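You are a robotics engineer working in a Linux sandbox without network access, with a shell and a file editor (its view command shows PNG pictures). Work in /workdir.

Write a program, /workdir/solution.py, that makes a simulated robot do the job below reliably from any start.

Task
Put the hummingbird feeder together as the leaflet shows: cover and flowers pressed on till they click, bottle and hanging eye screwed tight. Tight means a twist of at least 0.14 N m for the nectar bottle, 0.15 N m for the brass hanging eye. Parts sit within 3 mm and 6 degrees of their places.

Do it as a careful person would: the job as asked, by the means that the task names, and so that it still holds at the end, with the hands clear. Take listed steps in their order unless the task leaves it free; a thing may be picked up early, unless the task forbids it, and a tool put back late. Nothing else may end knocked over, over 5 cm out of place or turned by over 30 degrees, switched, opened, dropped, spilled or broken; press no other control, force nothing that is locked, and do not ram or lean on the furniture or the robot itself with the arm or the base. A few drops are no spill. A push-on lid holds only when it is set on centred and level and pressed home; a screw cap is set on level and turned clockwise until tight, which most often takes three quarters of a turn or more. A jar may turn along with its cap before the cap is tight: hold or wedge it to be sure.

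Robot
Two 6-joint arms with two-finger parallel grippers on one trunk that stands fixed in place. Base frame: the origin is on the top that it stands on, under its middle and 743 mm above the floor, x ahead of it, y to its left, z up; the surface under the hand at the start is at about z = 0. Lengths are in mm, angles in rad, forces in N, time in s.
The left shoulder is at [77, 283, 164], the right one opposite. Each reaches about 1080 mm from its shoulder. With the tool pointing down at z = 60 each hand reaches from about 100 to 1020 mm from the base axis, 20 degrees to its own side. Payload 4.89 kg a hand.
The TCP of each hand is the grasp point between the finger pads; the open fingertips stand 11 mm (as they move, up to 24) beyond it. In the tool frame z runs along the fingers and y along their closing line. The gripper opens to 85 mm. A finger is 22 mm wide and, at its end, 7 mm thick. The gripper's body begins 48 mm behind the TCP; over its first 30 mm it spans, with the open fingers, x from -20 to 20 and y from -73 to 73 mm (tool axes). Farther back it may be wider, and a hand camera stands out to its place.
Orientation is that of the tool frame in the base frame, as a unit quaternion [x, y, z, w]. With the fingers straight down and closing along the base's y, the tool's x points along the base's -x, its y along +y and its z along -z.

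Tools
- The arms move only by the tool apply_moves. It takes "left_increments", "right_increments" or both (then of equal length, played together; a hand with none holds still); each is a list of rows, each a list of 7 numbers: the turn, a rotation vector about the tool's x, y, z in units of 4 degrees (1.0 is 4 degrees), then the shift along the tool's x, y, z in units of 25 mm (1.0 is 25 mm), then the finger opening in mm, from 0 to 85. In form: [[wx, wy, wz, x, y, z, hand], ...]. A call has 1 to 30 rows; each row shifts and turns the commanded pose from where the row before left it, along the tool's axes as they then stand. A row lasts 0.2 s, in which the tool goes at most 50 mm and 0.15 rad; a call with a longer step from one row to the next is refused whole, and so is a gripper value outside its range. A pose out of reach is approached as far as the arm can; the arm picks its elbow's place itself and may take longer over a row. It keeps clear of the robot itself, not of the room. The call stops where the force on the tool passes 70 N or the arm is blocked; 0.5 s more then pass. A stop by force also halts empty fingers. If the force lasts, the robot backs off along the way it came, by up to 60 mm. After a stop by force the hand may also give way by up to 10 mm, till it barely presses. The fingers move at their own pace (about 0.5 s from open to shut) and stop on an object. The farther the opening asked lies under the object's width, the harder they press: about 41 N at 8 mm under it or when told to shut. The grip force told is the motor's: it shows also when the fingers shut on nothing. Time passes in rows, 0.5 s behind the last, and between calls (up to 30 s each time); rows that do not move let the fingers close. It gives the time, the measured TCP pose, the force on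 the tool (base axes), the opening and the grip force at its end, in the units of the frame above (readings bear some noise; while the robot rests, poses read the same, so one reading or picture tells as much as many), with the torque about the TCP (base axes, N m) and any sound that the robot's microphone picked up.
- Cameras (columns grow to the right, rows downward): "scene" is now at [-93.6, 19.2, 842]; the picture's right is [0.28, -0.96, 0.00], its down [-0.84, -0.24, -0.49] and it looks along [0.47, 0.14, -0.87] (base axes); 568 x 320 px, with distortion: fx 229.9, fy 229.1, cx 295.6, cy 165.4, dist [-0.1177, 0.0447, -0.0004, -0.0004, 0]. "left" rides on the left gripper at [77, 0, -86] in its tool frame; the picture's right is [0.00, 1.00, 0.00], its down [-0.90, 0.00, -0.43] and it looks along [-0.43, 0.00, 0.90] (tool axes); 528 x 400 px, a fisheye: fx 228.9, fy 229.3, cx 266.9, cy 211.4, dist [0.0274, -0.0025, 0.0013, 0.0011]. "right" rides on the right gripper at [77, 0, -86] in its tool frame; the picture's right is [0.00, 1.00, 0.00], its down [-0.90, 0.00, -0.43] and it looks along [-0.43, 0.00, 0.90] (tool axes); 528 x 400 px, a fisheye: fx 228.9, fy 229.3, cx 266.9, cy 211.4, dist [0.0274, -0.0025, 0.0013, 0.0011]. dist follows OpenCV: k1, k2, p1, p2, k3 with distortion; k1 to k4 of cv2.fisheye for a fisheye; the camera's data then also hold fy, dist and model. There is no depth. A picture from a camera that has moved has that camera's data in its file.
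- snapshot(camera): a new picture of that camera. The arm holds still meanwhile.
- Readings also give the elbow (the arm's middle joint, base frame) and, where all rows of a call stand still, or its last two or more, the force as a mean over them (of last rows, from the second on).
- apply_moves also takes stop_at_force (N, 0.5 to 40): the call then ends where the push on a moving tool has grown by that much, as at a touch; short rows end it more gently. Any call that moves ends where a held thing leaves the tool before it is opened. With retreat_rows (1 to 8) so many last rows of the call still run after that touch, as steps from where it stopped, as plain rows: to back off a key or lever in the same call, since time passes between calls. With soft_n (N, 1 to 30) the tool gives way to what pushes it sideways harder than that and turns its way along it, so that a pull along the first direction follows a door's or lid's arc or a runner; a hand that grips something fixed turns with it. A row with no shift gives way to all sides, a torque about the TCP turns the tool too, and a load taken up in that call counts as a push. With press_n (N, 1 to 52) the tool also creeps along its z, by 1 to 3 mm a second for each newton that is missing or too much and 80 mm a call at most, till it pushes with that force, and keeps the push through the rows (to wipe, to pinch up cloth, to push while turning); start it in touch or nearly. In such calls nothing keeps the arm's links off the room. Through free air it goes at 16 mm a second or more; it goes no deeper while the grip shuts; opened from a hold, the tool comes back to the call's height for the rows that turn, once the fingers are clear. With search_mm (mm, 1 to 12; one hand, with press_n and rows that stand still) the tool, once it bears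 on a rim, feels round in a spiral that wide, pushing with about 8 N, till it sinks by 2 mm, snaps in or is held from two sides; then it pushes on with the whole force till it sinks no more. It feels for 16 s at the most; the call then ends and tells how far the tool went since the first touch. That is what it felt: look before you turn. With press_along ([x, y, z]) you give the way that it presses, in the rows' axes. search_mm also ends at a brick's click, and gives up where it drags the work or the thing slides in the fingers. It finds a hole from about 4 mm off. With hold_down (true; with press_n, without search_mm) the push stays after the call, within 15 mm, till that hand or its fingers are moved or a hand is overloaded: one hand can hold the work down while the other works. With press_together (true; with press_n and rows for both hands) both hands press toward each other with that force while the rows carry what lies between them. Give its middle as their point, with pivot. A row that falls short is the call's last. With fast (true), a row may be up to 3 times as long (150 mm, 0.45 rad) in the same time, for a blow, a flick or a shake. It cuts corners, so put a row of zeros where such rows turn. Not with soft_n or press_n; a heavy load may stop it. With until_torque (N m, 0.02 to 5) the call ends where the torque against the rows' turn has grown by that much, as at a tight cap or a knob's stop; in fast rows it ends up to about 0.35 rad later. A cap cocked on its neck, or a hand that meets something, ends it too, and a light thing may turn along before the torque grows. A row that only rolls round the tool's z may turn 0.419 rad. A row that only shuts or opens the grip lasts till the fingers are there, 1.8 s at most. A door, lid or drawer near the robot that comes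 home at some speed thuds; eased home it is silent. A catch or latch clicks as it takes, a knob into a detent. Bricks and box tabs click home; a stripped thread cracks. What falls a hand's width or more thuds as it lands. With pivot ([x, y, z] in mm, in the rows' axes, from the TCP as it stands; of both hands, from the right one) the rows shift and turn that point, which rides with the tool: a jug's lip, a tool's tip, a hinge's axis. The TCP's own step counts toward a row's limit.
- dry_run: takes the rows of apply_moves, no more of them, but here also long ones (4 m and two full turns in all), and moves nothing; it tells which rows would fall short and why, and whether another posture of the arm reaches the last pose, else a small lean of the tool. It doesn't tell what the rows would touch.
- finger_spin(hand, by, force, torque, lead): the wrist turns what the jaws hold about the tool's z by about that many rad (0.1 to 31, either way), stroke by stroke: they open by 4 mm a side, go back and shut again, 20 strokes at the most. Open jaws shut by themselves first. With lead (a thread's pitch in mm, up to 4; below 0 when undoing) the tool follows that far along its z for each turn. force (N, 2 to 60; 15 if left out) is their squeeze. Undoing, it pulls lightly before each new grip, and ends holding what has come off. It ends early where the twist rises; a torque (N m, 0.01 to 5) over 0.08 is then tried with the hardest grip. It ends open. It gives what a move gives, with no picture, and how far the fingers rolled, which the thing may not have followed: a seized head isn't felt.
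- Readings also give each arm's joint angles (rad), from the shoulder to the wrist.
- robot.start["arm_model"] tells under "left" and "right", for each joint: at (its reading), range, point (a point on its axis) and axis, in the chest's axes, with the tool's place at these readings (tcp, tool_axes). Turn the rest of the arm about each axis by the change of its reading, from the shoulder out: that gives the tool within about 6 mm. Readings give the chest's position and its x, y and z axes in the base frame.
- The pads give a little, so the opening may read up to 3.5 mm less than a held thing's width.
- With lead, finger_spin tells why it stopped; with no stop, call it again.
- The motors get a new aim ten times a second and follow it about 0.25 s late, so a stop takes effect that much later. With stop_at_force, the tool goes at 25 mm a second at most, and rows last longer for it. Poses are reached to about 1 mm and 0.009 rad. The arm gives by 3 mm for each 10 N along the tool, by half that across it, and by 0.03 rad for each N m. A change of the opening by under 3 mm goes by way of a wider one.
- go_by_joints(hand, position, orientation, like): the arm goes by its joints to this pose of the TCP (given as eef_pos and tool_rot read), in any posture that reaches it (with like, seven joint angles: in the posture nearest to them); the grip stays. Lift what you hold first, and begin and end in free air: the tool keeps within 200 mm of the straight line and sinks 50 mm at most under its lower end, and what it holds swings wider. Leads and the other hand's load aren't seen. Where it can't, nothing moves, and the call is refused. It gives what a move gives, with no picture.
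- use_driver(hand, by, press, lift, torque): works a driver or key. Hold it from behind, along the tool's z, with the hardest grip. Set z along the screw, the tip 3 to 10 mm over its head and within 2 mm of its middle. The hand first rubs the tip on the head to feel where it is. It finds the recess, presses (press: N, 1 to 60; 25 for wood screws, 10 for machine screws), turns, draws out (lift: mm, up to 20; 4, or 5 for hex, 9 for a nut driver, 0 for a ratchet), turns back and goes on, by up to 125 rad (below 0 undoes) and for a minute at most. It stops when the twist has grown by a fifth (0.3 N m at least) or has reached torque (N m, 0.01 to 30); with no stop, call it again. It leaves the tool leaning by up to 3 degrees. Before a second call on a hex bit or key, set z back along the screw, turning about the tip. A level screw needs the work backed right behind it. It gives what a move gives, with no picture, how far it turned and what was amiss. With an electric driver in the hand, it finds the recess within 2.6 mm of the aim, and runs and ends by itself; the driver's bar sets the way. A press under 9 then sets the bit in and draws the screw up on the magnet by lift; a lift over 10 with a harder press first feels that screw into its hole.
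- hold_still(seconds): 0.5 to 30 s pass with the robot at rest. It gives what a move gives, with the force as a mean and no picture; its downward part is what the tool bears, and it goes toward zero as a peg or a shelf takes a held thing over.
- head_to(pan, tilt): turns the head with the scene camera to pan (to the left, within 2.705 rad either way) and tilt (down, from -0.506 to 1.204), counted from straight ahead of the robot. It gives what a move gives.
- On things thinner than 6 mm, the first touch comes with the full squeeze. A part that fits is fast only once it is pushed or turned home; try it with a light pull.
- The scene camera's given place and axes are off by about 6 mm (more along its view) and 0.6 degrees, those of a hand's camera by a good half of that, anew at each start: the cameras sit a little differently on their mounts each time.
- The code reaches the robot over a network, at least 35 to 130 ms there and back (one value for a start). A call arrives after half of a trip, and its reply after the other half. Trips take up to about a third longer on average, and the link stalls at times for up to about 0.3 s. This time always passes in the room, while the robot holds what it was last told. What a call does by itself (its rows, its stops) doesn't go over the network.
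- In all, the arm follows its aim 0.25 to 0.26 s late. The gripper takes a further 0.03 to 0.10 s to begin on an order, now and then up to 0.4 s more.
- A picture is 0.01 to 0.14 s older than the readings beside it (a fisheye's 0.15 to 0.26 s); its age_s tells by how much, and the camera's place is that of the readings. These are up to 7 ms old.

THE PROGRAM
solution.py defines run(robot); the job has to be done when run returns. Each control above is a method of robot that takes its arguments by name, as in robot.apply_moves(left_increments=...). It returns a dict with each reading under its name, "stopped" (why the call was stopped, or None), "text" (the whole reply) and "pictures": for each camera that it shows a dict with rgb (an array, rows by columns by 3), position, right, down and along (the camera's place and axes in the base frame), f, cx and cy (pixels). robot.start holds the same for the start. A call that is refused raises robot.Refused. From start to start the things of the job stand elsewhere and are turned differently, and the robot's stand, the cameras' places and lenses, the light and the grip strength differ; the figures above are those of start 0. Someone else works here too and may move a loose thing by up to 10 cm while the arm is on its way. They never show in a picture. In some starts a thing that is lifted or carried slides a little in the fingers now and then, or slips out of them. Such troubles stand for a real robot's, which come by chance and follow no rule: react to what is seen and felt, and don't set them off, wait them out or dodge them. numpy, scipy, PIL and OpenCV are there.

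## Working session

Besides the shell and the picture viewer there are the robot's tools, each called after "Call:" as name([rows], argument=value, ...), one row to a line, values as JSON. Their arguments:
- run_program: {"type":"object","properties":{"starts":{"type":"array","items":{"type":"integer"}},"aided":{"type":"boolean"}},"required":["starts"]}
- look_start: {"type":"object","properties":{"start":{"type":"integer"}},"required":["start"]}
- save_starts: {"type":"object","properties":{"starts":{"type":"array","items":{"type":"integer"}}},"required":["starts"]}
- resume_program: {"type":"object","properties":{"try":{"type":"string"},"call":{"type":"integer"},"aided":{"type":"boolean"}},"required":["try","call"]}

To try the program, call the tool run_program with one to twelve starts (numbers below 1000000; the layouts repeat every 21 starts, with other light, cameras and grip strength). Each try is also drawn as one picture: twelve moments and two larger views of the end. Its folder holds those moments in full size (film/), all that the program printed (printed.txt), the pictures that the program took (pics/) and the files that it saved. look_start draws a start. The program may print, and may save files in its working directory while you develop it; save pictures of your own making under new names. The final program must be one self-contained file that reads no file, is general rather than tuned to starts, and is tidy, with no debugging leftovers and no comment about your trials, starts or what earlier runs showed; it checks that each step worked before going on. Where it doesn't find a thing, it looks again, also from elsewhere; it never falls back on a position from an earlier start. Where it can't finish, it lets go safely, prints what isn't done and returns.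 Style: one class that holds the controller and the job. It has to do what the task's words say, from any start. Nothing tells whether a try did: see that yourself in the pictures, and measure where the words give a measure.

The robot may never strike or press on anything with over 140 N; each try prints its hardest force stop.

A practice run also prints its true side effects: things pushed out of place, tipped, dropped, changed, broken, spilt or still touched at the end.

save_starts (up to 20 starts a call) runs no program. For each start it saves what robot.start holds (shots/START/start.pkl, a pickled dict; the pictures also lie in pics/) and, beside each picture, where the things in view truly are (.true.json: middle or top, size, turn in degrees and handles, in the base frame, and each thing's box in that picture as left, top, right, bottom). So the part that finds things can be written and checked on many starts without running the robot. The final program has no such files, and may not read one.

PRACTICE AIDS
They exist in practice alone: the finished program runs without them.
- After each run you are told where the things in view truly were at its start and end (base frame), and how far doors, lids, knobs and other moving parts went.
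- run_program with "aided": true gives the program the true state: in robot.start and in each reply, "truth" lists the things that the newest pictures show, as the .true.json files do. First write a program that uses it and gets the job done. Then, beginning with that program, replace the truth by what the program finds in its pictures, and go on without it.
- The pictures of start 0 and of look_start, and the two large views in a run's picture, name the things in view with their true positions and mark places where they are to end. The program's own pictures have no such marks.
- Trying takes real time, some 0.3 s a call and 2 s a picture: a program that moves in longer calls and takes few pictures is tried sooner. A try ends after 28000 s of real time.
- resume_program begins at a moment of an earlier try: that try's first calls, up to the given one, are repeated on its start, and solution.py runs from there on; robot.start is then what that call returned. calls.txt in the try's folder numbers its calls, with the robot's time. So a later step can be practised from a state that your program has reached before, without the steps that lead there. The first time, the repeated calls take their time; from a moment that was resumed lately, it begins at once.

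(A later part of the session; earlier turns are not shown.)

Call:
run_program(starts=[43,60,44,52,55,61,67,56,70,72], aided=true)

```text
start 43: the program ran to its end; ended at 862 s after 419 calls; force stops 0; side effects: none; picture: runs/037_start43/film.png
truly, at the start (base frame, mm): nectar dish middle [218.0, 139.0, 15.0], turned 179.0 degrees; copper rain roof middle [308.0, 609.0, 18.0], turned 80.0 degrees; ant moat cup middle [212.0, 277.0, 14.0], turned 3.0 degrees; feeder cover middle [306.0, 410.0, 14.0], turned -47.0 degrees; feeding flower middle [445.0, 243.0, 10.0], turned -92.0 degrees; feeding flower middle [186.0, -133.0, 10.0], turned 70.0 degrees; feeding flower middle [382.0, 113.0, 10.0], turned 125.0 degrees; feeding flower middle [376.0, -5.0, 12.0], turned 78.0 degrees; nectar bottle middle [459.0, -40.0, 96.0], turned 5.0 degrees; brass hanging eye middle [447.0, 461.0, 23.0], turned 96.0 degrees; drying block middle [297.0, -69.0, 10.0], turned -82.0 degrees
truly, at the end (base frame, mm): nectar dish middle [203.0, 132.0, 15.0], turned 86.0 degrees; copper rain roof middle [202.0, 132.0, 174.0], turned -94.0 degrees; ant moat cup middle [202.0, 131.0, 205.0], turned -68.0 degrees; feeder cover middle [203.0, 132.0, 37.0], turned 176.0 degrees; feeding flower middle [249.0, 128.0, 36.0], turned -172.0 degrees; feeding flower middle [199.0, 86.0, 36.0], turned -11.0 degrees; feeding flower middle [157.0, 135.0, 36.0], turned 45.0 degrees; nectar bottle middle [203.0, 132.0, 130.0], turned 89.0 degrees; brass hanging eye middle [203.0, 132.0, 242.0], turned 26.0 degrees
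Trying again: the fingers did not shut on the feeding flower
The feeder is put together.

start 60: the program ran to its end; ended at 771 s after 370 calls; force stops 0; side effects: none; picture: runs/037_start60/film.png
truly, at the start (base frame, mm): nectar dish middle [239.0, 29.0, 15.0], turned 41.0 degrees; copper rain roof middle [-82.0, -186.0, 18.0], turned -23.0 degrees; ant moat cup middle [292.0, -239.0, 14.0], turned -138.0 degrees; feeder cover middle [95.0, -106.0, 14.0], turned 42.0 degrees; feeding flower middle [385.0, 304.0, 10.0], turned 35.0 degrees; feeding flower middle [503.0, 103.0, 10.0], turned -86.0 degrees; feeding flower middle [273.0, 235.0, 10.0], turned 158.0 degrees; feeding flower middle [400.0, 65.0, 10.0], turned -73.0 degrees; nectar bottle middle [584.0, 211.0, 96.0], turned -131.0 degrees; brass hanging eye middle [97.0, 138.0, 23.0], turned -139.0 degrees; drying block middle [396.0, 204.0, 10.0], turned 46.0 degrees
truly, at the end (base frame, mm): nectar dish middle [238.0, 26.0, 15.0], turned 3.0 degrees; copper rain roof middle [237.0, 26.0, 174.0], turned -75.0 degrees; ant moat cup middle [237.0, 25.0, 205.0], turned -111.0 degrees; feeder cover middle [238.0, 26.0, 37.0], turned 1.0 degrees; feeding flower middle [239.0, -20.0, 36.0], turned -54.0 degrees; feeding flower middle [237.0, 72.0, 36.0], turned -85.0 degrees; feeding flower middle [284.0, 27.0, 36.0], turned 115.0 degrees; feeding flower middle [192.0, 24.0, 36.0], turned -101.0 degrees; nectar bottle middle [238.0, 26.0, 130.0], turned -11.0 degrees; brass hanging eye middle [238.0, 26.0, 242.0], turned -14.0 degrees
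Trying again: the fingers did not shut on the feeder cover
Trying again: the hanging eye is not home yet
The feeder is put together.

start 44: the program ran to its end; ended at 851 s after 393 calls; force stops 0; side effects: none; picture: runs/037_start44/film.png
truly, at the start (base frame, mm): nectar dish middle [358.0, 152.0, 15.0], turned -81.0 degrees; copper rain roof middle [366.0, 554.0, 18.0], turned -164.0 degrees; ant moat cup middle [190.0, 421.0, 14.0], turned -55.0 degrees; feeder cover middle [305.0, 340.0, 14.0], turned -90.0 degrees; feeding flower middle [200.0, 157.0, 10.0], turned -130.0 degrees; feeding flower middle [402.0, -126.0, 10.0], turned 47.0 degrees; feeding flower middle [195.0, -129.0, 10.0], turned 12.0 degrees; feeding flower middle [267.0, -180.0, 10.0], turned -69.0 degrees; nectar bottle middle [497.0, -6.0, 96.0], turned -38.0 degrees; brass hanging eye middle [444.0, 291.0, 23.0], turned 80.0 degrees; leaflet middle [629.0, 366.0, 133.0], turned -105.0 degrees; drying block middle [305.0, -65.0, 10.0], turned -90.0 degrees
truly, at the end (base frame, mm): nectar dish middle [358.0, 154.0, 15.0], turned -106.0 degrees; copper rain roof middle [359.0, 154.0, 174.0], turned 100.0 degrees; ant moat cup middle [358.0, 155.0, 205.0], turned -76.0 degrees; feeder cover middle [358.0, 155.0, 37.0], turned -106.0 degrees; feeding flower middle [314.0, 167.0, 36.0], turned 45.0 degrees; feeding flower middle [403.0, 142.0, 36.0], turned 54.0 degrees; feeding flower middle [346.0, 111.0, 36.0], turned -100.0 degrees; nectar bottle middle [358.0, 155.0, 130.0], turned 108.0 degrees; brass hanging eye middle [358.0, 154.0, 242.0], turned -89.0 degrees
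The feeder is put together.

start 52: the program ran to its end; ended at 772 s after 376 calls; force stops 0; side effects: none; picture: runs/037_start52/film.png
truly, at the start (base frame, mm): nectar dish middle [334.0, 184.0, 15.0], turned -88.0 degrees; copper rain roof middle [342.0, 637.0, 18.0], turned -108.0 degrees; ant moat cup middle [93.0, 264.0, 14.0], turned 38.0 degrees; feeder cover middle [244.0, 430.0, 14.0], turned -172.0 degrees; feeding flower middle [195.0, 95.0, 10.0], turned 39.0 degrees; feeding flower middle [203.0, 28.0, 10.0], turned -101.0 degrees; feeding flower middle [452.0, 48.0, 10.0], turned -74.0 degrees; feeding flower middle [200.0, -57.0, 10.0], turned -150.0 degrees; nectar bottle middle [363.0, -217.0, 96.0], turned 151.0 degrees; brass hanging eye middle [387.0, 339.0, 23.0], turned -180.0 degrees; leaflet middle [603.0, 437.0, 133.0], turned -89.0 degrees; drying block middle [333.0, -104.0, 10.0], turned -101.0 degrees
truly, at the end (base frame, mm): nectar dish middle [334.0, 178.0, 15.0], turned -133.0 degrees; copper rain roof middle [334.0, 179.0, 174.0], turned 145.0 degrees; ant moat cup middle [334.0, 179.0, 205.0], turned -10.0 degrees; feeder cover middle [335.0, 179.0, 37.0], turned 137.0 degrees; feeding flower middle [368.0, 147.0, 36.0], turned -19.0 degrees; feeding flower middle [303.0, 145.0, 36.0], turned -159.0 degrees; feeding flower middle [366.0, 212.0, 36.0], turned -102.0 degrees; feeding flower middle [301.0, 210.0, 36.0], turned 167.0 degrees; nectar bottle middle [335.0, 179.0, 130.0], turned -72.0 degrees; brass hanging eye middle [335.0, 179.0, 242.0], turned -28.0 degrees
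The feeder is put together.

start 55: the program ran to its end; ended at 896 s after 422 calls; force stops 0; side effects: none; picture: runs/037_start55/film.png
truly, at the start (base frame, mm): nectar dish middle [331.0, 151.0, 15.0], turned -98.0 degrees; copper rain roof middle [352.0, 649.0, 18.0], turned -150.0 degrees; ant moat cup middle [176.0, 377.0, 14.0], turned 50.0 degrees; feeder cover middle [337.0, 372.0, 14.0], turned 115.0 degrees; feeding flower middle [213.0, -198.0, 10.0], turned 163.0 degrees; feeding flower middle [175.0, 109.0, 10.0], turned -22.0 degrees; feeding flower middle [271.0, -208.0, 10.0], turned 60.0 degrees; feeding flower middle [409.0, -119.0, 10.0], turned 150.0 degrees; nectar bottle middle [165.0, -52.0, 96.0], turned -22.0 degrees; brass hanging eye middle [323.0, 497.0, 23.0], turned 111.0 degrees; drying block middle [305.0, -65.0, 10.0], turned -90.0 degrees
truly, at the end (base frame, mm): nectar dish middle [326.0, 163.0, 15.0], turned -135.0 degrees; copper rain roof middle [327.0, 164.0, 174.0], turned 107.0 degrees; ant moat cup middle [327.0, 164.0, 205.0], turned 17.0 degrees; feeder cover middle [326.0, 164.0, 37.0], turned 45.0 degrees; feeding flower middle [359.0, 131.0, 36.0], turned 163.0 degrees; feeding flower middle [294.0, 131.0, 36.0], turned -83.0 degrees; feeding flower middle [294.0, 196.0, 36.0], turned 37.0 degrees; nectar bottle middle [326.0, 164.0, 130.0], turned 90.0 degrees; brass hanging eye middle [326.0, 164.0, 242.0], turned 79.0 degrees
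Trying again: the fingers did not shut on the feeding flower
Trying again: the hanging eye slipped out of the fingers
The feeder is put together.

start 61: the program ran to its end; ended at 854 s after 395 calls; force stops 0; side effects: none; picture: runs/037_start61/film.png
truly, at the start (base frame, mm): nectar dish middle [317.0, 170.0, 15.0], turned -89.0 degrees; copper rain roof middle [267.0, 649.0, 18.0], turned -145.0 degrees; ant moat cup middle [160.0, 346.0, 14.0], turned -108.0 degrees; feeder cover middle [302.0, 395.0, 14.0], turned 100.0 degrees; feeding flower middle [191.0, 145.0, 10.0], turned -157.0 degrees; feeding flower middle [406.0, -102.0, 10.0], turned 111.0 degrees; feeding flower middle [253.0, -214.0, 10.0], turned -2.0 degrees; feeding flower middle [403.0, 22.0, 10.0], turned -81.0 degrees; nectar bottle middle [159.0, -49.0, 96.0], turned 163.0 degrees; brass hanging eye middle [444.0, 445.0, 23.0], turned -30.0 degrees; leaflet middle [663.0, 373.0, 133.0], turned -95.0 degrees; drying block middle [305.0, -65.0, 10.0], turned -90.0 degrees
truly, at the end (base frame, mm): nectar dish middle [314.0, 167.0, 15.0], turned -125.0 degrees; copper rain roof middle [314.0, 167.0, 174.0], turned 105.0 degrees; ant moat cup middle [314.0, 168.0, 205.0], turned -126.0 degrees; feeder cover middle [314.0, 167.0, 37.0], turned 55.0 degrees; feeding flower middle [352.0, 141.0, 36.0], turned 91.0 degrees; feeding flower middle [276.0, 193.0, 36.0], turned 10.0 degrees; feeding flower middle [288.0, 129.0, 36.0], turned -101.0 degrees; nectar bottle middle [314.0, 167.0, 130.0], turned -100.0 degrees; brass hanging eye middle [314.0, 167.0, 242.0], turned -12.0 degrees
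Trying again: the hanging eye has turned in the fingers
The feeder is put together.

start 67: the program ran to its end; ended at 990 s after 454 calls; force stops 0; side effects: none; picture: runs/037_start67/film.png
truly, at the start (base frame, mm): nectar dish middle [238.0, 35.0, 15.0], turned -87.0 degrees; copper rain roof middle [211.0, 450.0, 18.0], turned 171.0 degrees; ant moat cup middle [318.0, 315.0, 14.0], turned -141.0 degrees; feeder cover middle [159.0, 260.0, 14.0], turned -102.0 degrees; feeding flower middle [98.0, -183.0, 10.0], turned -146.0 degrees; feeding flower middle [95.0, -50.0, 10.0], turned -170.0 degrees; feeding flower middle [78.0, -208.0, 10.0], turned -102.0 degrees; nectar bottle middle [410.0, -139.0, 96.0], turned -172.0 degrees; brass hanging eye middle [310.0, 205.0, 23.0], turned -93.0 degrees; leaflet middle [504.0, 352.0, 133.0], turned -86.0 degrees
truly, at the end (base frame, mm): nectar dish middle [234.0, 35.0, 15.0], turned -123.0 degrees; copper rain roof middle [234.0, 36.0, 174.0], turned 76.0 degrees; ant moat cup middle [234.0, 36.0, 205.0], turned -160.0 degrees; feeder cover middle [234.0, 36.0, 37.0], turned -122.0 degrees; feeding flower middle [209.0, -3.0, 36.0], turned -169.0 degrees; feeding flower middle [195.0, 60.0, 36.0], turned -24.0 degrees; feeding flower middle [273.0, 11.0, 36.0], turned 173.0 degrees; feeding flower middle [259.0, 75.0, 36.0], turned -90.0 degrees; nectar bottle middle [234.0, 36.0, 130.0], turned -37.0 degrees; brass hanging eye middle [234.0, 36.0, 242.0], turned -15.0 degrees
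Trying again: the rain roof has turned in the fingers
The feeder is put together.

start 56: the program ran to its end; ended at 773 s after 365 calls; force stops 0; side effects: none; picture: runs/037_start56/film.png
truly, at the start (base frame, mm): nectar dish middle [253.0, 121.0, 15.0], turned 44.0 degrees; copper rain roof middle [-108.0, -119.0, 18.0], turned -65.0 degrees; ant moat cup middle [96.0, -238.0, 14.0], turned 167.0 degrees; feeder cover middle [153.0, -80.0, 14.0], turned -43.0 degrees; feeding flower middle [321.0, 361.0, 10.0], turned -142.0 degrees; feeding flower middle [494.0, 334.0, 10.0], turned -127.0 degrees; feeding flower middle [182.0, 250.0, 10.0], turned -121.0 degrees; feeding flower middle [332.0, 4.0, 10.0], turned 106.0 degrees; nectar bottle middle [463.0, 81.0, 96.0], turned 166.0 degrees; brass hanging eye middle [117.0, 21.0, 23.0], turned 53.0 degrees; drying block middle [396.0, 262.0, 10.0], turned 45.0 degrees
truly, at the end (base frame, mm): nectar dish middle [245.0, 126.0, 15.0], turned -8.0 degrees; copper rain roof middle [245.0, 126.0, 174.0], turned -155.0 degrees; ant moat cup middle [245.0, 127.0, 205.0], turned 154.0 degrees; feeder cover middle [245.0, 126.0, 37.0], turned -98.0 degrees; feeding flower middle [251.0, 172.0, 36.0], turned -166.0 degrees; feeding flower middle [239.0, 80.0, 36.0], turned -135.0 degrees; feeding flower middle [290.0, 120.0, 36.0], turned 141.0 degrees; feeding flower middle [199.0, 132.0, 36.0], turned 67.0 degrees; nectar bottle middle [245.0, 126.0, 130.0], turned -87.0 degrees; brass hanging eye middle [245.0, 126.0, 242.0], turned 135.0 degrees
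Trying again: the fingers did not shut on the ant moat cup
Trying again: the hanging eye turned in the fingers
The feeder is put together.

start 70: the program ran to its end; ended at 1066 s after 493 calls; force stops 0; side effects: none; picture: runs/037_start70/film.png
truly, at the start (base frame, mm): nectar dish middle [306.0, 135.0, 15.0], turned -90.0 degrees; copper rain roof middle [287.0, 653.0, 18.0], turned -161.0 degrees; ant moat cup middle [109.0, 294.0, 14.0], turned 174.0 degrees; feeder cover middle [327.0, 356.0, 14.0], turned -4.0 degrees; feeding flower middle [287.0, -183.0, 10.0], turned 178.0 degrees; feeding flower middle [389.0, -67.0, 12.0], turned 56.0 degrees; feeding flower middle [380.0, -156.0, 9.0], turned 31.0 degrees; feeding flower middle [425.0, 9.0, 10.0], turned -106.0 degrees; nectar bottle middle [186.0, -37.0, 96.0], turned -21.0 degrees; brass hanging eye middle [351.0, 499.0, 23.0], turned 60.0 degrees; leaflet middle [564.0, 377.0, 133.0], turned -77.0 degrees; drying block middle [305.0, -65.0, 10.0], turned -90.0 degrees
truly, at the end (base frame, mm): nectar dish middle [300.0, 134.0, 15.0], turned -143.0 degrees; copper rain roof middle [301.0, 134.0, 174.0], turned 58.0 degrees; ant moat cup middle [300.0, 135.0, 205.0], turned 158.0 degrees; feeder cover middle [301.0, 135.0, 37.0], turned -57.0 degrees; feeding flower middle [262.0, 109.0, 36.0], turned 125.0 degrees; feeding flower middle [276.0, 173.0, 36.0], turned 62.0 degrees; feeding flower middle [326.0, 96.0, 36.0], turned 10.0 degrees; feeding flower middle [339.0, 160.0, 36.0], turned -113.0 degrees; nectar bottle middle [301.0, 135.0, 130.0], turned 65.0 degrees; brass hanging eye middle [301.0, 135.0, 242.0], turned 62.0 degrees
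Trying again: the fingers did not shut on the feeding flower
Trying again: the hanging eye is not home yet
Trying again: the hanging eye is not home yet
The feeder is put together.

start 72: the program ran to its end; ended at 883 s after 424 calls; force stops 0; side effects: none; picture: runs/037_start72/film.png
truly, at the start (base frame, mm): nectar dish middle [325.0, 149.0, 15.0], turned -90.0 degrees; copper rain roof middle [282.0, 643.0, 18.0], turned -118.0 degrees; ant moat cup middle [183.0, 326.0, 14.0], turned -9.0 degrees; feeder cover middle [378.0, 377.0, 14.0], turned 21.0 degrees; feeding flower middle [456.0, 205.0, 10.0], turned 180.0 degrees; feeding flower middle [402.0, -63.0, 10.0], turned 172.0 degrees; feeding flower middle [343.0, -187.0, 9.0], turned 136.0 degrees; feeding flower middle [197.0, 101.0, 10.0], turned 136.0 degrees; nectar bottle middle [122.0, -124.0, 96.0], turned -145.0 degrees; brass hanging eye middle [181.0, 211.0, 23.0], turned 10.0 degrees; leaflet middle [625.0, 382.0, 133.0], turned -93.0 degrees; drying block middle [305.0, -65.0, 10.0], turned -90.0 degrees
truly, at the end (base frame, mm): nectar dish middle [321.0, 147.0, 15.0], turned -127.0 degrees; copper rain roof middle [321.0, 148.0, 174.0], turned 117.0 degrees; ant moat cup middle [321.0, 148.0, 205.0], turned -40.0 degrees; feeder cover middle [321.0, 148.0, 37.0], turned -37.0 degrees; feeding flower middle [293.0, 111.0, 36.0], turned 142.0 degrees; feeding flower middle [349.0, 184.0, 36.0], turned 166.0 degrees; feeding flower middle [284.0, 175.0, 36.0], turned 152.0 degrees; feeding flower middle [358.0, 120.0, 36.0], turned 83.0 degrees; nectar bottle middle [321.0, 148.0, 130.0], turned -34.0 degrees; brass hanging eye middle [321.0, 148.0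, 242.0], turned 162.0 degrees
The feeder is put together.
```

```bash
cd /workdir && ./sm.sh 037 | grep -v -E "^[0-9]+s p[0-9]+ (flower|cover|SURVEY|CAL).*(True|SURVEY|CAL)" | cut -c1-330
```

```text
== /workdir/runs/037_start43
97s p14 CAL right (-0.6 -1.6 -4.4) (-1.8 2.3 -0.1) err(-0.5 0.3 -0.0) t0 dyaw-1
97s p14 SURVEY []
  !! Trying again: the fingers did not shut on the feeding flower
  313s p34 rec flower 1 True (390.0 -54.7 12.3) tilt87 moved57.5 err(-0.7 -0.9 0.8) t86
336s p36 flower r w27.4 lean14 held(-0.0 0.0 -0.2)(0.0 0.0 0.0) err(-0.6 -0.0 0.1) t85 PUT flower (420.7 80.5 7.7) tilt55
378s p40 flower r w27.6 lean32 held(0.4 0.2 0.7)(-0.1 -0.4 0.1) err(0.2 0.0 -0.6) t85 PUT flower (401.1 142.2 0.2) tilt0
463s p47 bottle r w5.5 lean0 held(0.4 -0.4 -0.4)(0.2 -0.6 -0.0) err(-0.6 0.2 0.4) t0 lows1 .13/4.0 .12/4.1 .18/4.4 .21/5.5 .19/5.1 .25/6.4 -> True 0.0 @541
563s p55 CAL left (1.2 -2.6 -6.2) (-1.3 -1.5 -0.2) err(-0.6 0.2 -0.0) t0 dyaw-0
586s p57 roof l w25.8 lean0 held(1.4 -0.2 0.2)(0.3 0.2 -0.0) err(-0.7 0.5 -0.5) t1 lows3  -> True -0.0 @620
659s p61 cup r w47.0 lean11 held(-0.3 0.6 0.2)(0.1 0.7 0.0) err(-0.5 0.1 -0.1) t1 lows3  -> True -0.1 @688
710s p65 eye l w5.9 lean0 held(-0.1 0.4 -0.2)(-0.2 0.0 -0.0) err(-0.3 0.5 0.1) t0 dyaw-0
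  828s p74 feeder False (215.7 137.7) moved0.0 err(0.7 9.7 -10.6) t10 dyaw38 rod(215.9 137.6)
  855s p75 feeder True (201.5 131.6) moved15.5 err(-1.5 -0.4 -0.6) t0 dyaw-0 rod(201.4 131.3) lows2 .08/4.2 .11/6.2 .16/5.9 .10/6.3 .13/5.3 .13/6.0 .11/5.9 .20/6.0 .14/3.1 .12/3.5 .17/5.4 .19/3.6 .19/4.3 .16/3.2 .26/4.1 -> True 0.1 @855
  !! The feeder is put together.
== /workdir/runs/037_start44
  85s p12 feeder True (362.0 150.8) moved3.2 err(4.0 -1.2 -0.0) t0 dyaw0
93s p14 CAL right (1.8 -2.2 5.1) (-1.4 1.4 -0.8) err(1.1 0.6 -0.0) t0 dyaw0
93s p14 SURVEY []
  234s p27 rec flower 1 True (184.2 -207.8 3.1) tilt51 moved78.3 err(1.1 1.5 0.6) t51
257s p29 flower r w27.6 lean9 held(-1.4 0.3 0.8)(0.0 0.1 -0.0) err(0.9 -0.1 -1.0) t51 PUT flower (180.3 105.3 -1.2) tilt0
382s p40 cup r w47.0 lean23 held(-0.3 0.3 -0.4)(-0.2 0.4 0.1) err(0.4 -0.3 -0.2) t0 PUT cup (302.7 365.9 0.5) tilt0
418s p43 bottle r w5.9 lean0 held(1.1 0.4 -0.5)(-0.4 -0.4 0.0) err(0.6 -0.7 -0.0) t0 lows1 .16/3.7 .21/5.1 .21/2.6 .19/3.0 -> True -0.0 @489
  498s p48 feeder True (363.7 152.8) moved5.7 err(6.7 -0.2 -0.6) t0 dyaw-0 rod(363.4 153.3)
  503s p49 feeder True (356.7 147.5) moved8.8 err(-0.3 -5.5 -0.6) t0 dyaw-0 rod(357.2 148.0)
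  507s p50 feeder True (353.4 150.9) moved4.8 err(-3.6 -2.1 -0.6) t0 dyaw-0 rod(354.2 150.7)
  511s p51 feeder True (356.8 158.0) moved7.8 err(-0.2 5.0 -0.6) t0 dyaw-0 rod(356.6 157.5)
511s p51 CAL left (4.4 -0.5 1.3) (-3.2 1.5 -1.7) err(1.6 0.8 -0.0) t0 dyaw-0
532s p53 roof l w26.1 lean0 held(-0.0 0.6 0.0)(-0.3 0.1 0.0) err(1.2 0.6 0.3) t0 lows3  -> True 0.7 @565
595s p57 cup r w47.9 lean0 held(-0.5 -0.2 0.8)(-0.0 0.3 0.0) err(0.0 -0.1 -0.6) t0 lows6  -> True -0.5 @644
666s p61 eye l w5.8 lean0 held(-0.1 -0.2 -0.3)(0.3 0.2 0.0) err(0.2 0.6 -0.6) t0 dyaw0
  802s p70 NOTE provoke ['pop'] lows2 .07/4.7 .07/4.7 .09/5.4 .11/3.5 .06/5.4 .12/5.6 .15/5.3 .17/5.8 .26/3.8 .11/2.9 .21/2.9 -> True 0.2 @818 ['snap']
  844s p72 NOTE poke right 4 False
  !! The feeder is put together.
== /workdir/runs/037_start52
  86s p13 feeder True (337.9 184.5) moved4.9 err(3.9 0.5 -0.0) t0 dyaw0
  90s p14 feeder True (335.4 187.9) moved4.2 err(1.4 3.9 -0.0) t0 dyaw0
90s p14 CAL right (2.0 0.2 4.3) (-1.0 3.2 -0.5) err(0.8 0.4 -0.0) t0 dyaw0
90s p14 SURVEY []
338s p36 bottle r w5.1 lean0 held(1.7 0.2 -0.2)(-0.0 -0.7 0.0) err(0.1 -0.0 -0.5) t0 lows2 .12/4.9 .18/4.7 .17/3.7 .14/2.2 .23/5.3 .24/4.5 -> True 0.3 @416
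  430s p42 feeder True (334.6 187.1) moved5.9 err(0.6 4.1 -0.6) t0 dyaw-1 rod(334.4 186.7)
  434s p43 feeder True (338.0 186.3) moved3.5 err(4.0 3.3 -0.6) t0 dyaw-0 rod(337.4 186.4)
  438s p44 feeder True (338.3 182.0) moved4.3 err(4.3 -1.0 -0.6) t0 dyaw-1 rod(338.2 182.3)
438s p44 CAL left (-3.8 1.2 -2.7) (1.3 0.5 -3.5) err(1.3 0.7 0.0) t0 dyaw1
460s p46 roof l w25.2 lean0 held(-0.1 0.4 0.4)(-0.1 -0.0 -0.0) err(1.5 0.4 -1.0) t0 lows5  -> True 0.0 @506
536s p50 cup r w47.7 lean11 held(-0.3 0.0 0.4)(-0.1 -0.2 0.0) err(0.4 -0.0 -0.1) t0 lows3  -> True -0.4 @565
591s p54 eye r w6.1 lean0 held(0.1 -0.1 0.1)(-0.1 0.3 -0.0) err(-0.9 0.3 -0.3) t0 dyaw1
  735s p63 NOTE provoke ['pop'] lows2 .05/4.6 .06/4.7 .10/3.7 .17/5.2 .16/4.8 .11/3.3 .11/2.7 .19/3.6 .19/4.8 .20/4.2 .16/4.8 .18/6.0 .21/3.3 .23/5.7 -> True 0.0 @746 ['snap']
  765s p65 NOTE poke right 4 False
  !! The feeder is put together.
== /workdir/runs/037_start55
  80s p12 feeder True (334.9 154.6) moved3.6 err(3.9 3.6 0.0) t0 dyaw-1
89s p14 CAL right (2.0 -1.8 -1.1) (1.5 2.6 -1.4) err(0.4 0.4 -0.0) t0 dyaw-0
89s p14 SURVEY []
  !! Trying again: the fingers did not shut on the feeding flower
  308s p33 rec flower 1 True (325.9 -192.1 0.0) tilt0 moved56.7 err(-0.1 1.9 1.3) t51
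330s p36 flower r w27.7 lean25 held(0.4 0.3 1.0)(-0.0 0.3 0.0) err(1.1 0.1 -1.4) t51 PUT flower (486.1 -3.2 0.7) tilt0
416s p45 cup r w47.4 lean34 held(0.5 -0.2 -0.2)(0.2 -0.8 -0.1) err(0.5 -0.5 -0.2) t0 PUT cup (274.1 365.2 0.2) tilt0
461s p48 bottle r w5.6 lean0 held(1.4 -0.2 1.0)(0.0 -0.5 -0.0) err(0.0 0.8 -0.8) t0 lows1 .20/4.7 .20/3.9 .23/4.9 -> True 0.1 @532
554s p56 CAL left (-1.5 0.1 3.5) (-0.7 -2.4 -0.2) err(1.6 1.9 -0.0) t0 dyaw0
575s p58 roof l w25.0 lean0 held(0.6 0.6 0.1)(-0.4 0.1 0.0) err(1.5 0.7 -0.8) t0 lows3  -> True -0.0 @610
643s p62 cup r w47.2 lean0 held(0.2 -0.4 -0.0)(0.0 0.1 -0.0) err(0.2 -0.2 -0.1) t0 lows3  -> True -0.1 @675
697s p66 eye l w6.0 lean0
  !! Trying again: the hanging eye slipped out of the fingers
718s p68 eye l w5.8 lean0 held(0.5 -0.6 0.6)(0.3 0.4 -0.1) err(-0.0 0.6 -1.2) t0 dyaw0
  851s p77 NOTE provoke ['pop'] lows2 .11/5.7 .12/3.2 .14/6.4 .12/3.4 .15/5.0 .16/5.5 .20/3.5 .14/2.8 .27/3.4 -> True -0.1 @862 ['snap']
  888s p79 NOTE poke right 4 False
  !! The feeder is put together.
== /workdir/runs/037_start56
74s p12 CAL right (-1.2 -0.7 -0.3) (-2.9 1.2 -1.8) err(-0.2 -0.3 0.0) t0 dyaw-0
74s p12 SURVEY []
316s p34 cup r w48.1 lean23 held(-1.0 0.1 1.8)(-0.0 -0.0 -0.0) err(-0.3 0.3 -1.9) t0 PUT cup (365.0 -68.3 -1.8) tilt0
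364s p37 eye r w5.9 lean34 held(-5.1 0.2 7.5)(0.0 0.0 -0.1) err(-0.6 -0.2 -8.7) t0 dyaw0 PUT eye (196.1 -90.3 -5.9) tilt0
398s p40 bottle r w5.6 lean0 held(1.0 0.1 0.2)(-0.1 -0.3 -0.0) err(0.4 -0.3 -0.3) t0 lows1 .14/4.4 .13/2.8 .08/2.1 .22/3.1 .20/2.8 .21/5.5 -> True 0.1 @472
492s p46 roof r w26.1 lean0 held(-0.4 -0.1 -0.4)(0.2 0.2 0.0) err(0.2 0.3 0.4) t0 lows3  -> True 0.3 @531
  !! Trying again: the fingers did not shut on the ant moat cup
  553s p51 rec cup 1 True (388.8 -150.7 0.0) tilt0 moved85.4 err(0.8 0.3 0.0) t0
564s p52 cup r w47.0 lean0 held(0.6 0.1 -0.1)(0.2 0.7 0.0) err(0.3 -0.2 0.5) t0 lows3  -> True 0.2 @593
612s p56 eye r w6.0 lean0 held(-0.6 0.5 2.2)(-0.0 -0.2 0.0) err(-1.0 -0.3 -2.4) t0 dyaw-0
  !! Trying again: the hanging eye turned in the fingers lows3  -> True -0.3 @735
754s p66 eye r w7.8 lean0 lows0 .18/5.8 .15/4.9 .12/3.7 .29/2.8 -> True -0.2 @767
  !! The feeder is put together.
== /workdir/runs/037_start60
  63s p9 feeder True (238.0 33.1) moved4.5 err(-1.0 4.1 0.0) t0 dyaw-1
77s p12 CAL right (1.6 -0.4 7.5) (-2.4 1.2 3.4) err(0.2 -0.1 -0.0) t0 dyaw-0
77s p12 SURVEY []
  !! Trying again: the fingers did not shut on the feeder cover
  116s p15 rec cover 1 True (70.5 -56.4 -0.0) tilt0 moved54.9 err(0.5 -0.4 -0.6) t0 dyaw0
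128s p16 cover r w39.6 lean34 held(-0.6 0.0 0.9)(0.3 -18.8 0.6) err(-0.6 0.4 -0.7) t18 dyaw0 PUT cover (394.9 -127.2 0.5) tilt1
380s p39 bottle r w5.3 lean0 held(0.8 -0.1 0.4)(0.0 -0.4 -0.0) err(-0.1 -0.4 -0.2) t0 lows1 .11/5.3 .21/4.9 .21/6.3 .21/5.4 -> True 0.3 @453
471s p45 roof r w25.6 lean0 held(-0.1 0.3 0.0)(0.1 -0.0 -0.0) err(-0.2 0.7 -0.7) t0 lows3  -> True -0.0 @509
526s p49 cup r w46.9 lean0 held(0.0 0.3 -4.8)(0.2 0.7 0.0) err(0.5 0.1 0.0) t1 lows3  -> True -0.9 @555
580s p53 eye r w5.8 lean0 held(-0.1 -0.1 0.1)(-0.0 -0.1 -0.1) err(-1.9 -1.3 -1.1) t3 dyaw0 ['pop'] lows2 .10/4.5 .08/2.7 .08/6.1 .16/5.1 .04/5.6 -> True -0.8 @713
  !! Trying again: the hanging eye is not home yet ['snap']
  736s p64 NOTE poke right 4 False
752s p65 eye r w5.8 lean0 lows0 .16/5.2 .22/5.3 .27/5.2 -> True -0.8 @765
  !! The feeder is put together.
== /workdir/runs/037_start61
92s p14 CAL right (0.2 -1.1 2.5) (1.2 -2.2 -1.7) err(-0.4 0.2 -0.0) t0 dyaw1
92s p14 SURVEY []
337s p36 cup r w48.0 lean34 held(-0.3 0.5 0.2)(0.0 -0.7 -0.0) err(-0.9 -0.1 0.0) t0 PUT cup (98.0 169.4 0.3) tilt0
376s p39 bottle r w5.8 lean0 held(0.4 -0.1 -0.3)(-0.0 -0.4 -0.0) err(0.1 -0.4 -0.4) t0 lows1 .15/4.2 .18/5.3 .19/5.3 .19/5.2 .21/5.1 .14/6.6 .01/3.2 .18/3.2 .28/4.8 -> True 0.0 @453
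476s p47 CAL left (-0.0 -2.4 3.9) (-1.3 -0.5 1.5) err(-0.4 -0.3 0.0) t0 dyaw-0
499s p49 roof l w25.9 lean0 held(-0.3 -0.2 0.1)(0.1 0.4 0.0) err(0.1 -0.0 -0.2) t0 lows3  -> True 0.2 @532
557s p53 cup r w46.8 lean0 held(0.0 0.1 1.0)(0.0 0.3 -0.0) err(0.1 -0.1 -0.4) t0 lows3  -> True -0.3 @586
608s p57 eye l w6.2 lean0 held(-0.2 0.7 -0.5)(-0.2 -0.1 0.1) err(-0.1 -0.9 0.7) t0 dyaw-0
  !! Trying again: the hanging eye has turned in the fingers held(-0.1 0.4 -0.1)(-0.1 -0.0 0.0) err(-0.5 -1.1 0.8) t0 dyaw-0 PUT eye (505.9 56.1 0.6) tilt0
665s p61 eye r w5.9 lean0 held(-0.0 -0.0 -0.1)(-0.0 0.3 -0.0) err(-0.9 -0.8 -0.2) t0 dyaw-0
  812s p70 NOTE provoke ['pop'] lows3 .05/4.2 .10/3.4 .04/3.8 .08/3.0 .09/5.6 .12/4.3 .12/3.3 .18/4.6 .13/5.4 .16/3.4 .27/5.2 -> True -0.8 @827 ['snap']
  847s p72 NOTE poke right 4 False
  !! The feeder is put together.
== /workdir/runs/037_start67
95s p14 CAL right (0.4 -0.6 1.5) (-1.4 0.1 1.2) err(0.3 0.3 -0.0) t0 dyaw-0
95s p14 SURVEY []
183s p20 flower r w28.1 lean34 held(-0.3 -0.1 -0.7)(0.0 0.2 -0.0) err(-0.3 0.4 0.7) t1 PUT flower (190.4 213.9 0.6) tilt0
  275s p27 feeder True (243.1 32.8) moved6.8 err(5.1 -2.2 -0.6) t0 dyaw-1
  279s p28 feeder True (243.2 37.8) moved5.0 err(5.2 2.8 -0.6) t0 dyaw-0
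283s p29 CAL left (-1.4 -3.3 -1.9) (-1.3 -3.7 -1.0) err(1.5 1.0 0.0) t0 dyaw0
340s p32 flower l w26.1 lean43 held(8.3 -0.0 -8.6)(-0.0 -0.1 -0.0) err(0.9 0.8 11.7) t180 PUT flower (414.8 30.3 15.7) tilt91
396s p36 flower r w27.5 lean14 held(0.2 0.0 0.2)(-0.0 0.3 0.0) err(0.5 0.7 -0.5) t51 PUT flower (452.2 -21.1 1.0) tilt0
530s p47 flower r w27.5 lean23 held(-0.2 0.4 -0.1)(0.0 0.1 -0.0) err(-0.0 -0.4 0.5) t1 PUT flower (423.9 35.2 0.2) tilt0
609s p54 bottle r w5.6 lean0 held(1.5 0.4 0.5)(-0.1 -0.6 0.0) err(0.6 -0.2 -0.8) t0 lows1 .11/4.4 .19/2.7 .09/1.5 .16/3.2 .19/5.5 .21/5.2 .24/5.6 -> True -0.0 @681
700s p60 roof r w25.4 lean11 held(0.2 -0.1 1.3)(2.1 21.7 -1.0) err(-0.3 0.4 0.3) t22
  !! Trying again: the rain roof has turned in the fingers held(-0.0 0.2 -0.1)(0.4 0.1 -0.3) err(-0.4 0.5 0.3) t22 PUT roof (394.8 -123.7 2.5) tilt3
740s p64 roof r w25.4 lean0 held(0.4 0.0 0.1)(0.1 0.1 0.0) err(0.7 1.0 -0.7) t0 lows3  -> True 0.4 @770
788s p68 cup r w47.4 lean0 held(0.6 0.2 0.2)(0.1 0.3 0.0) err(-0.4 -0.0 -0.3) t1 lows5  -> True 0.0 @825
844s p72 eye r w6.2 lean0 held(0.2 0.4 0.2)(-0.1 0.5 -0.1) err(-0.4 -0.7 -0.2) t0 dyaw0 lows2 .04/5.1 .10/3.3 .14/3.8 .15/3.3 .04/2.5 .13/3.5 .11/3.6 .10/3.4 .15/3.2 .27/4.1 .27/5.9 -> True -0.6 @984
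  !! The feeder is put together.
== /workdir/runs/037_start70
  78s p11 feeder True (302.9 141.0) moved8.5 err(-3.1 6.0 0.0) t0 dyaw-0
  83s p12 feeder True (298.9 131.0) moved10.8 err(-7.1 -4.0 -0.0) t0 dyaw-0
  88s p13 feeder True (309.1 130.8) moved10.3 err(3.1 -4.2 -0.0) t0 dyaw-0
  92s p14 feeder True (311.4 138.2) moved7.8 err(5.4 3.2 -0.0) t0 dyaw-0
92s p14 CAL right (1.3 3.2 -0.9) (-5.1 3.0 -0.1) err(-0.7 0.6 -0.0) t0 dyaw-0
92s p14 SURVEY []
  !! Trying again: the fingers did not shut on the feeding flower
  176s p21 rec flower 1 True (433.9 -76.0 -0.0) tilt0 moved46.6 err(-2.1 -6.0 1.2) t51
195s p23 flower r w28.2 lean25 held(-0.2 -0.2 -0.3)(-0.0 0.1 0.0) err(-0.7 -0.5 -0.2) t51 PUT flower (494.8 25.9 0.8) tilt0
  217s p25 rec flower 1 True (512.2 31.5 12.3) tilt87 moved18.3 err(7.2 3.1 2.8) t0
  223s p26 rec flower 2 True (494.5 26.4 0.0) tilt0 moved18.3 err(-0.5 0.4 0.3) t0
291s p32 flower r w27.6 lean25 held(0.2 -0.3 0.4)(0.0 0.2 -0.0) err(0.3 -0.2 -0.0) t50 PUT flower (495.4 27.2 0.5) tilt0
  397s p42 rec flower 1 True (390.8 -70.1 -0.0) tilt0 moved85.9 err(1.8 -3.1 -1.8) t86
415s p44 flower r w27.5 lean44 held(0.1 -0.1 0.0)(0.1 -0.1 -0.1) err(0.9 -0.4 0.9) t85 PUT flower (496.1 27.2 0.8) tilt0
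500s p51 cup r w47.8 lean23 held(-0.2 -0.1 0.2)(-0.1 -0.7 0.1) err(-0.4 0.6 -0.5) t1 PUT cup (92.5 191.6 0.2) tilt0
535s p54 bottle r w5.9 lean0 held(-0.1 0.2 -0.0)(-0.2 -0.9 -0.0) err(-0.4 -0.6 0.1) t0 lows2 .11/5.0 .18/4.9 .16/4.5 .18/5.2 .17/5.3 .13/2.6 .24/3.7 .27/2.0 -> True -0.0 @618
644s p62 CAL left (-1.8 0.2 -6.0) (-1.2 -0.1 -0.7) err(0.4 -0.7 0.0) t0 dyaw-0
667s p64 roof l w25.6 lean0 held(-0.7 0.1 0.1)(0.0 0.1 -0.0) err(1.0 0.1 -0.3) t0 lows3  -> True 0.1 @703
764s p68 cup r w47.8 lean0 held(-0.6 0.1 0.9)(-0.1 0.6 -0.0) err(0.2 0.1 -0.8) t0 lows3  -> True -1.0 @796
818s p72 eye l w5.9 lean0 held(0.4 0.4 0.6)(-0.1 0.4 0.1) err(-0.3 -0.4 -0.5) t0 dyaw-0 ['pop'] lows2 .04/4.8 .09/3.8 .10/3.2 -> True -0.1 @947
  !! Trying again: the hanging eye is not home yet ['snap']
  972s p83 NOTE poke right 4 False
990s p84 eye l w6.0 lean0 ['pop'] lows0 .16/4.8 .19/2.6 .06/2.8 -> True -1.1 @1002
  !! Trying again: the hanging eye is not home yet ['snap']
  1027s p86 NOTE poke right 4 False
1045s p87 eye l w6.0 lean0 lows0 .15/5.2 .17/6.0 .17/2.7 .18/3.7 .21/3.6 .21/2.7 .24/3.4 -> True -0.6 @1061
  !! The feeder is put together.
== /workdir/runs/037_start72
86s p14 CAL right (0.6 0.0 -4.9) (-0.1 -1.8 1.6) err(-0.1 0.6 0.0) t0 dyaw0
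86s p14 SURVEY []
288s p33 flower r w27.7 lean25 held(-0.2 -0.1 -0.4)(-0.0 0.3 0.0) err(0.1 -0.9 -0.2) t51 PUT flower (479.6 -7.4 0.9) tilt0
391s p40 cup r w47.3 lean23 held(-0.0 -0.0 0.1)(-0.3 -0.9 0.1) err(-0.5 -0.4 -0.1) t0 PUT cup (516.4 38.2 0.2) tilt0
434s p43 bottle r w5.7 lean0 held(0.5 0.2 -0.3)(0.0 -0.7 0.0) err(0.2 0.1 0.1) t0 lows1 .12/3.8 .14/3.9 .21/4.6 .20/2.6 .23/5.0 -> True 0.0 @508
530s p51 CAL left (0.1 1.1 -3.3) (-0.4 -0.5 0.4) err(-0.0 0.2 0.0) t0 dyaw2
553s p53 roof l w25.1 lean0 held(-1.0 -0.4 0.0)(0.1 -0.0 0.0) err(0.9 -0.5 -0.1) t0 lows3  -> True -0.2 @589
609s p57 cup r w47.2 lean0 held(0.3 -0.4 0.1)(0.0 0.4 -0.0) err(0.1 0.1 -0.2) t0 lows3  -> True 0.2 @646
680s p61 eye r w6.1 lean0 held(-0.4 -0.2 -0.4)(0.0 -0.1 -0.1) err(-0.3 0.3 0.1) t0 dyaw-0
  842s p70 NOTE provoke ['pop'] lows6 .02/3.9 .06/5.5 .05/4.5 .11/2.4 .06/3.9 .11/4.1 .15/3.5 .16/4.9 .16/2.9 .17/2.8 .22/2.5 .14/2.6 .21/2.9 .19/3.0 -> True -0.2 @856 ['snap']
  876s p72 NOTE poke right 4 False
  !! The feeder is put together.
```

```bash
cd /workdir && for d in runs/037*; do echo $d $(grep -E "INSPECT (flower|bottle|cup|eye)" $d/log.txt | tail -n +4 | sed -E 's/.*INSPECT (\w+) .*\[(.*)\]/\1 \2/' | tr -d "()'" | sed 's/dish, //; s/cover, //'); done; sed -n '/GRIP eye/,$p' runs/037_start43/log.txt | cut -c1-150
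```

```text
runs/037_start43 flower 179.0, -91.0 bottle 150.0, -120.0 cup 150.0, -120.0 eye 86.0, 176.0
runs/037_start44 flower -80.0, -80.0 bottle -96.0, -96.0 cup -96.0, -96.0 eye -106.0, -106.0
runs/037_start52 flower -88.0, -178.0 bottle -110.0, 161.0 cup -110.0, 161.0 eye -133.0, 137.0
runs/037_start55 flower -98.0, 82.0 bottle -110.0, 70.0 cup -110.0, 70.0 eye -135.0, 45.0
runs/037_start56 flower 44.0, -45.0 bottle 28.0, -62.0 cup 28.0, -62.0 eye 8.0, -82.0 eye -8.0, -98.0
runs/037_start60 flower 40.0, 40.0 bottle 12.0, 12.0 cup 12.0, 12.0 eye 4.0, 2.0 eye 3.0, 1.0
runs/037_start61 flower -89.0, 91.0 bottle -109.0, 71.0 cup -109.0, 71.0 eye -125.0, 55.0
runs/037_start67 flower -88.0, -88.0 bottle -108.0, -107.0 cup -108.0, -107.0 eye -123.0, -122.0
runs/037_start70 flower -90.0, 0.0 bottle -118.0, -28.0 cup -118.0, -28.0 eye -124.0, -36.0 eye -126.0, -39.0 eye -143.0, -57.0
runs/037_start72 flower -91.0, 1.0 bottle -109.0, -17.0 cup -109.0, -17.0 eye -127.0, -37.0
710s r996 c340 p65 GRIP eye left w5.9 lean0 roll1.2 (-0.6 0.0 12.6)
718s r1009 c343 p66  held eye shift (-0.1 0.4 -0.2) deg (-0.2 0.0 -0.0) err(-0.3 0.5 0.1) t0 dyaw-0
718s r1009 c343 p66  feeder True (211.0 142.1) moved0.8 err(-2.0 1.1 -0.6) t0 dyaw-1 rod(210.9 142.0)
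721s r1014 c344 p66 FEEL eye (210.9 142.0 219.5)
726s r1021 c347 p66   low f2.5 (215.0 142.4 226.4) stop (-0.1 -1.4 0.8)
732s r1030 c352 p66   low f2.5 (211.6 142.5 223.3) stop (2.3 -0.6 -0.5)
739s r1046 c353 p66   tw 5.47 roll-1.29 T0.06 (210.7 144.1 223.2) (-2.1 2.3 -0.3) 
742s r1056 c354 p66   tw 1.46 roll-2.75 T0.02 (212.7 141.2 223.1) (0.9 -1.2 0.3) 
747s r1063 c357 p67  feeder True (215.5 139.4) moved5.3 err(-0.5 -0.6 -0.6) t0 dyaw20 rod(215.5 139.3)
750s r1065 c359 p67   wb w12.3 roll0.39 (215.0 139.5 222.4) (0.5 0.1 0.0) T-0.05
756s r1077 c360 p67   tw 3.14 roll-2.75 T0.04 (216.2 138.9 222.4) (-0.6 1.5 0.7) 
760s r1083 c363 p68  feeder True (216.2 139.5) moved0.6 err(0.2 -0.5 -0.6) t0 dyaw20 rod(216.2 139.5)
762s r1085 c365 p68   wb w11.3 roll0.39 (215.6 139.0 221.3) (1.4 2.0 -0.3) T0.02
768s r1097 c366 p68   tw 3.14 roll-2.75 T0.02 (216.8 139.0 221.8) (0.2 2.9 0.0) 
772s r1103 c369 p69  feeder True (216.2 138.9) moved0.7 err(0.2 -1.1 -0.6) t0 dyaw20 rod(216.2 138.8)
773s r1104 c370 p69   wb w11.9 roll0.39 (217.2 139.6 221.3) (1.0 0.5 0.3) T-0.01
779s r1120 c371 p69   tw 3.14 roll-2.75 T0.05 (216.1 139.1 221.3) (-0.5 1.7 -0.4) 
783s r1126 c374 p70  feeder True (216.2 138.9) moved0.0 err(-0.8 -0.1 -0.6) t0 dyaw22 rod(216.3 138.8)
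785s r1128 c375 p70   wb w12.3 roll0.39 (215.9 138.9 220.4) (0.1 2.1 0.0) T0.03
790s r1142 c376 p70   tw 3.14 roll-2.75 T0.05 (216.4 138.1 221.2) (-0.5 2.0 0.2) 
795s r1149 c379 p71  feeder True (215.8 138.6) moved0.5 err(-1.2 -0.4 -0.6) t0 dyaw22 rod(215.9 138.5)
796s r1151 c380 p71   wb w11.8 roll0.39 (216.2 138.3 220.8) (0.3 2.0 -1.1) T0.02
802s r1165 c381 p71   tw 3.14 roll-2.75 T0.01 (216.1 138.6 221.3) (0.1 0.5 -0.1) 
806s r1170 c384 p72  feeder True (215.9 137.8) moved0.9 err(-1.1 -1.2 -0.6) t0 dyaw23 rod(216.1 137.7)
808s r1173 c385 p72   wb w11.5 roll0.39 (216.1 138.3 220.5) (0.6 1.8 -0.2) T0.03
813s r1184 c386 p72   tw 3.14 roll-2.74 T0.01 (215.4 138.3 221.1) (-0.4 1.9 0.8) 
817s r1190 c389 p73  feeder True (215.7 137.7) moved0.2 err(-1.3 -0.3 -0.6) t0 dyaw23 rod(215.9 137.6)
820s r1192 c391 p73   wb w12.4 roll0.40 (215.9 137.9 219.5) (0.7 1.8 0.4) T0.06
824s r1199 c392 p73   tw 3.15 roll-1.57 T-0.02 (214.7 137.9 220.5) (-0.7 -0.2 0.0) stop
828s r1206 c395 p74  feeder False (215.7 137.7) moved0.0 err(0.7 9.7 -10.6) t10 dyaw38 rod(215.9 137.6)
833s r1212 c398 p74   wb w6.0 roll1.84 (216.9 137.0 219.6) (0.8 -1.1 -0.4) T0.02
834s r1214 c399 p74   tw 0.06 roll1.79 T0.08 (215.5 137.5 219.5) (-1.9 -1.3 4.2) 
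835s r1215 c400 p74   tw 0.06 roll1.72 T0.11 (215.8 138.3 219.7) (-0.9 1.4 6.2) 
836s r1217 c401 p74   tw 0.06 roll1.66 T0.16 (216.3 137.9 219.6) (1.3 0.6 5.9) 
837s r1218 c402 p74   tw 0.06 roll1.60 T0.10 (215.8 136.6 219.5) (0.1 0.0 6.3) 
838s r1220 c403 p74   tw 0.06 roll1.55 T0.13 (215.4 137.2 219.7) (0.0 -2.9 5.3) 
839s r1221 c404 p74   tw 0.06 roll1.48 T0.13 (215.5 138.2 219.6) (-0.3 -0.4 6.0) 
840s r1223 c405 p74   tw 0.06 roll1.42 T0.11 (216.3 138.1 219.6) (-0.6 0.1 5.9) 
841s r1225 c406 p74   tw 0.06 roll1.37 T0.20 (215.9 137.2 219.5) (1.0 -0.1 6.0) 
842s r1226 c407 p74   tw 0.06 roll1.30 T0.14 (215.3 138.0 219.3) (1.5 0.2 3.1) 
843s r1227 c408 p74   tw 0.06 roll1.24 T0.12 (215.9 137.4 219.6) (-2.4 -0.6 3.5) 
844s r1229 c409 p74   tw 0.06 roll1.19 T0.17 (216.3 137.7 219.5) (-1.2 -0.2 5.4) 
845s r1230 c410 p74   tw 0.06 roll1.12 T0.19 (215.7 137.8 219.5) (-0.7 -0.9 3.6) 
846s r1232 c411 p74   tw 0.06 roll1.06 T0.19 (215.2 137.7 219.4) (-0.4 -0.5 4.3) 
847s r1233 c412 p74   tw 0.06 roll1.01 T0.16 (216.2 137.2 219.4) (0.6 -1.0 3.2) 
848s r1234 c413 p74   tw 0.06 roll0.95 T0.26 (215.9 137.1 219.4) (-0.4 -0.6 4.1) 
855s r1242 c417 p75  feeder True (201.5 131.6) moved15.5 err(-1.5 -0.4 -0.6) t0 dyaw-0 rod(201.4 131.3)
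855s r1242 c417 p75 INSPECT eye True 0.1 err(-1.3 -0.5 -0.1) t0 dyaw18 [('dish', 86.0), ('cover', 176.0)]
The feeder is put together.
```

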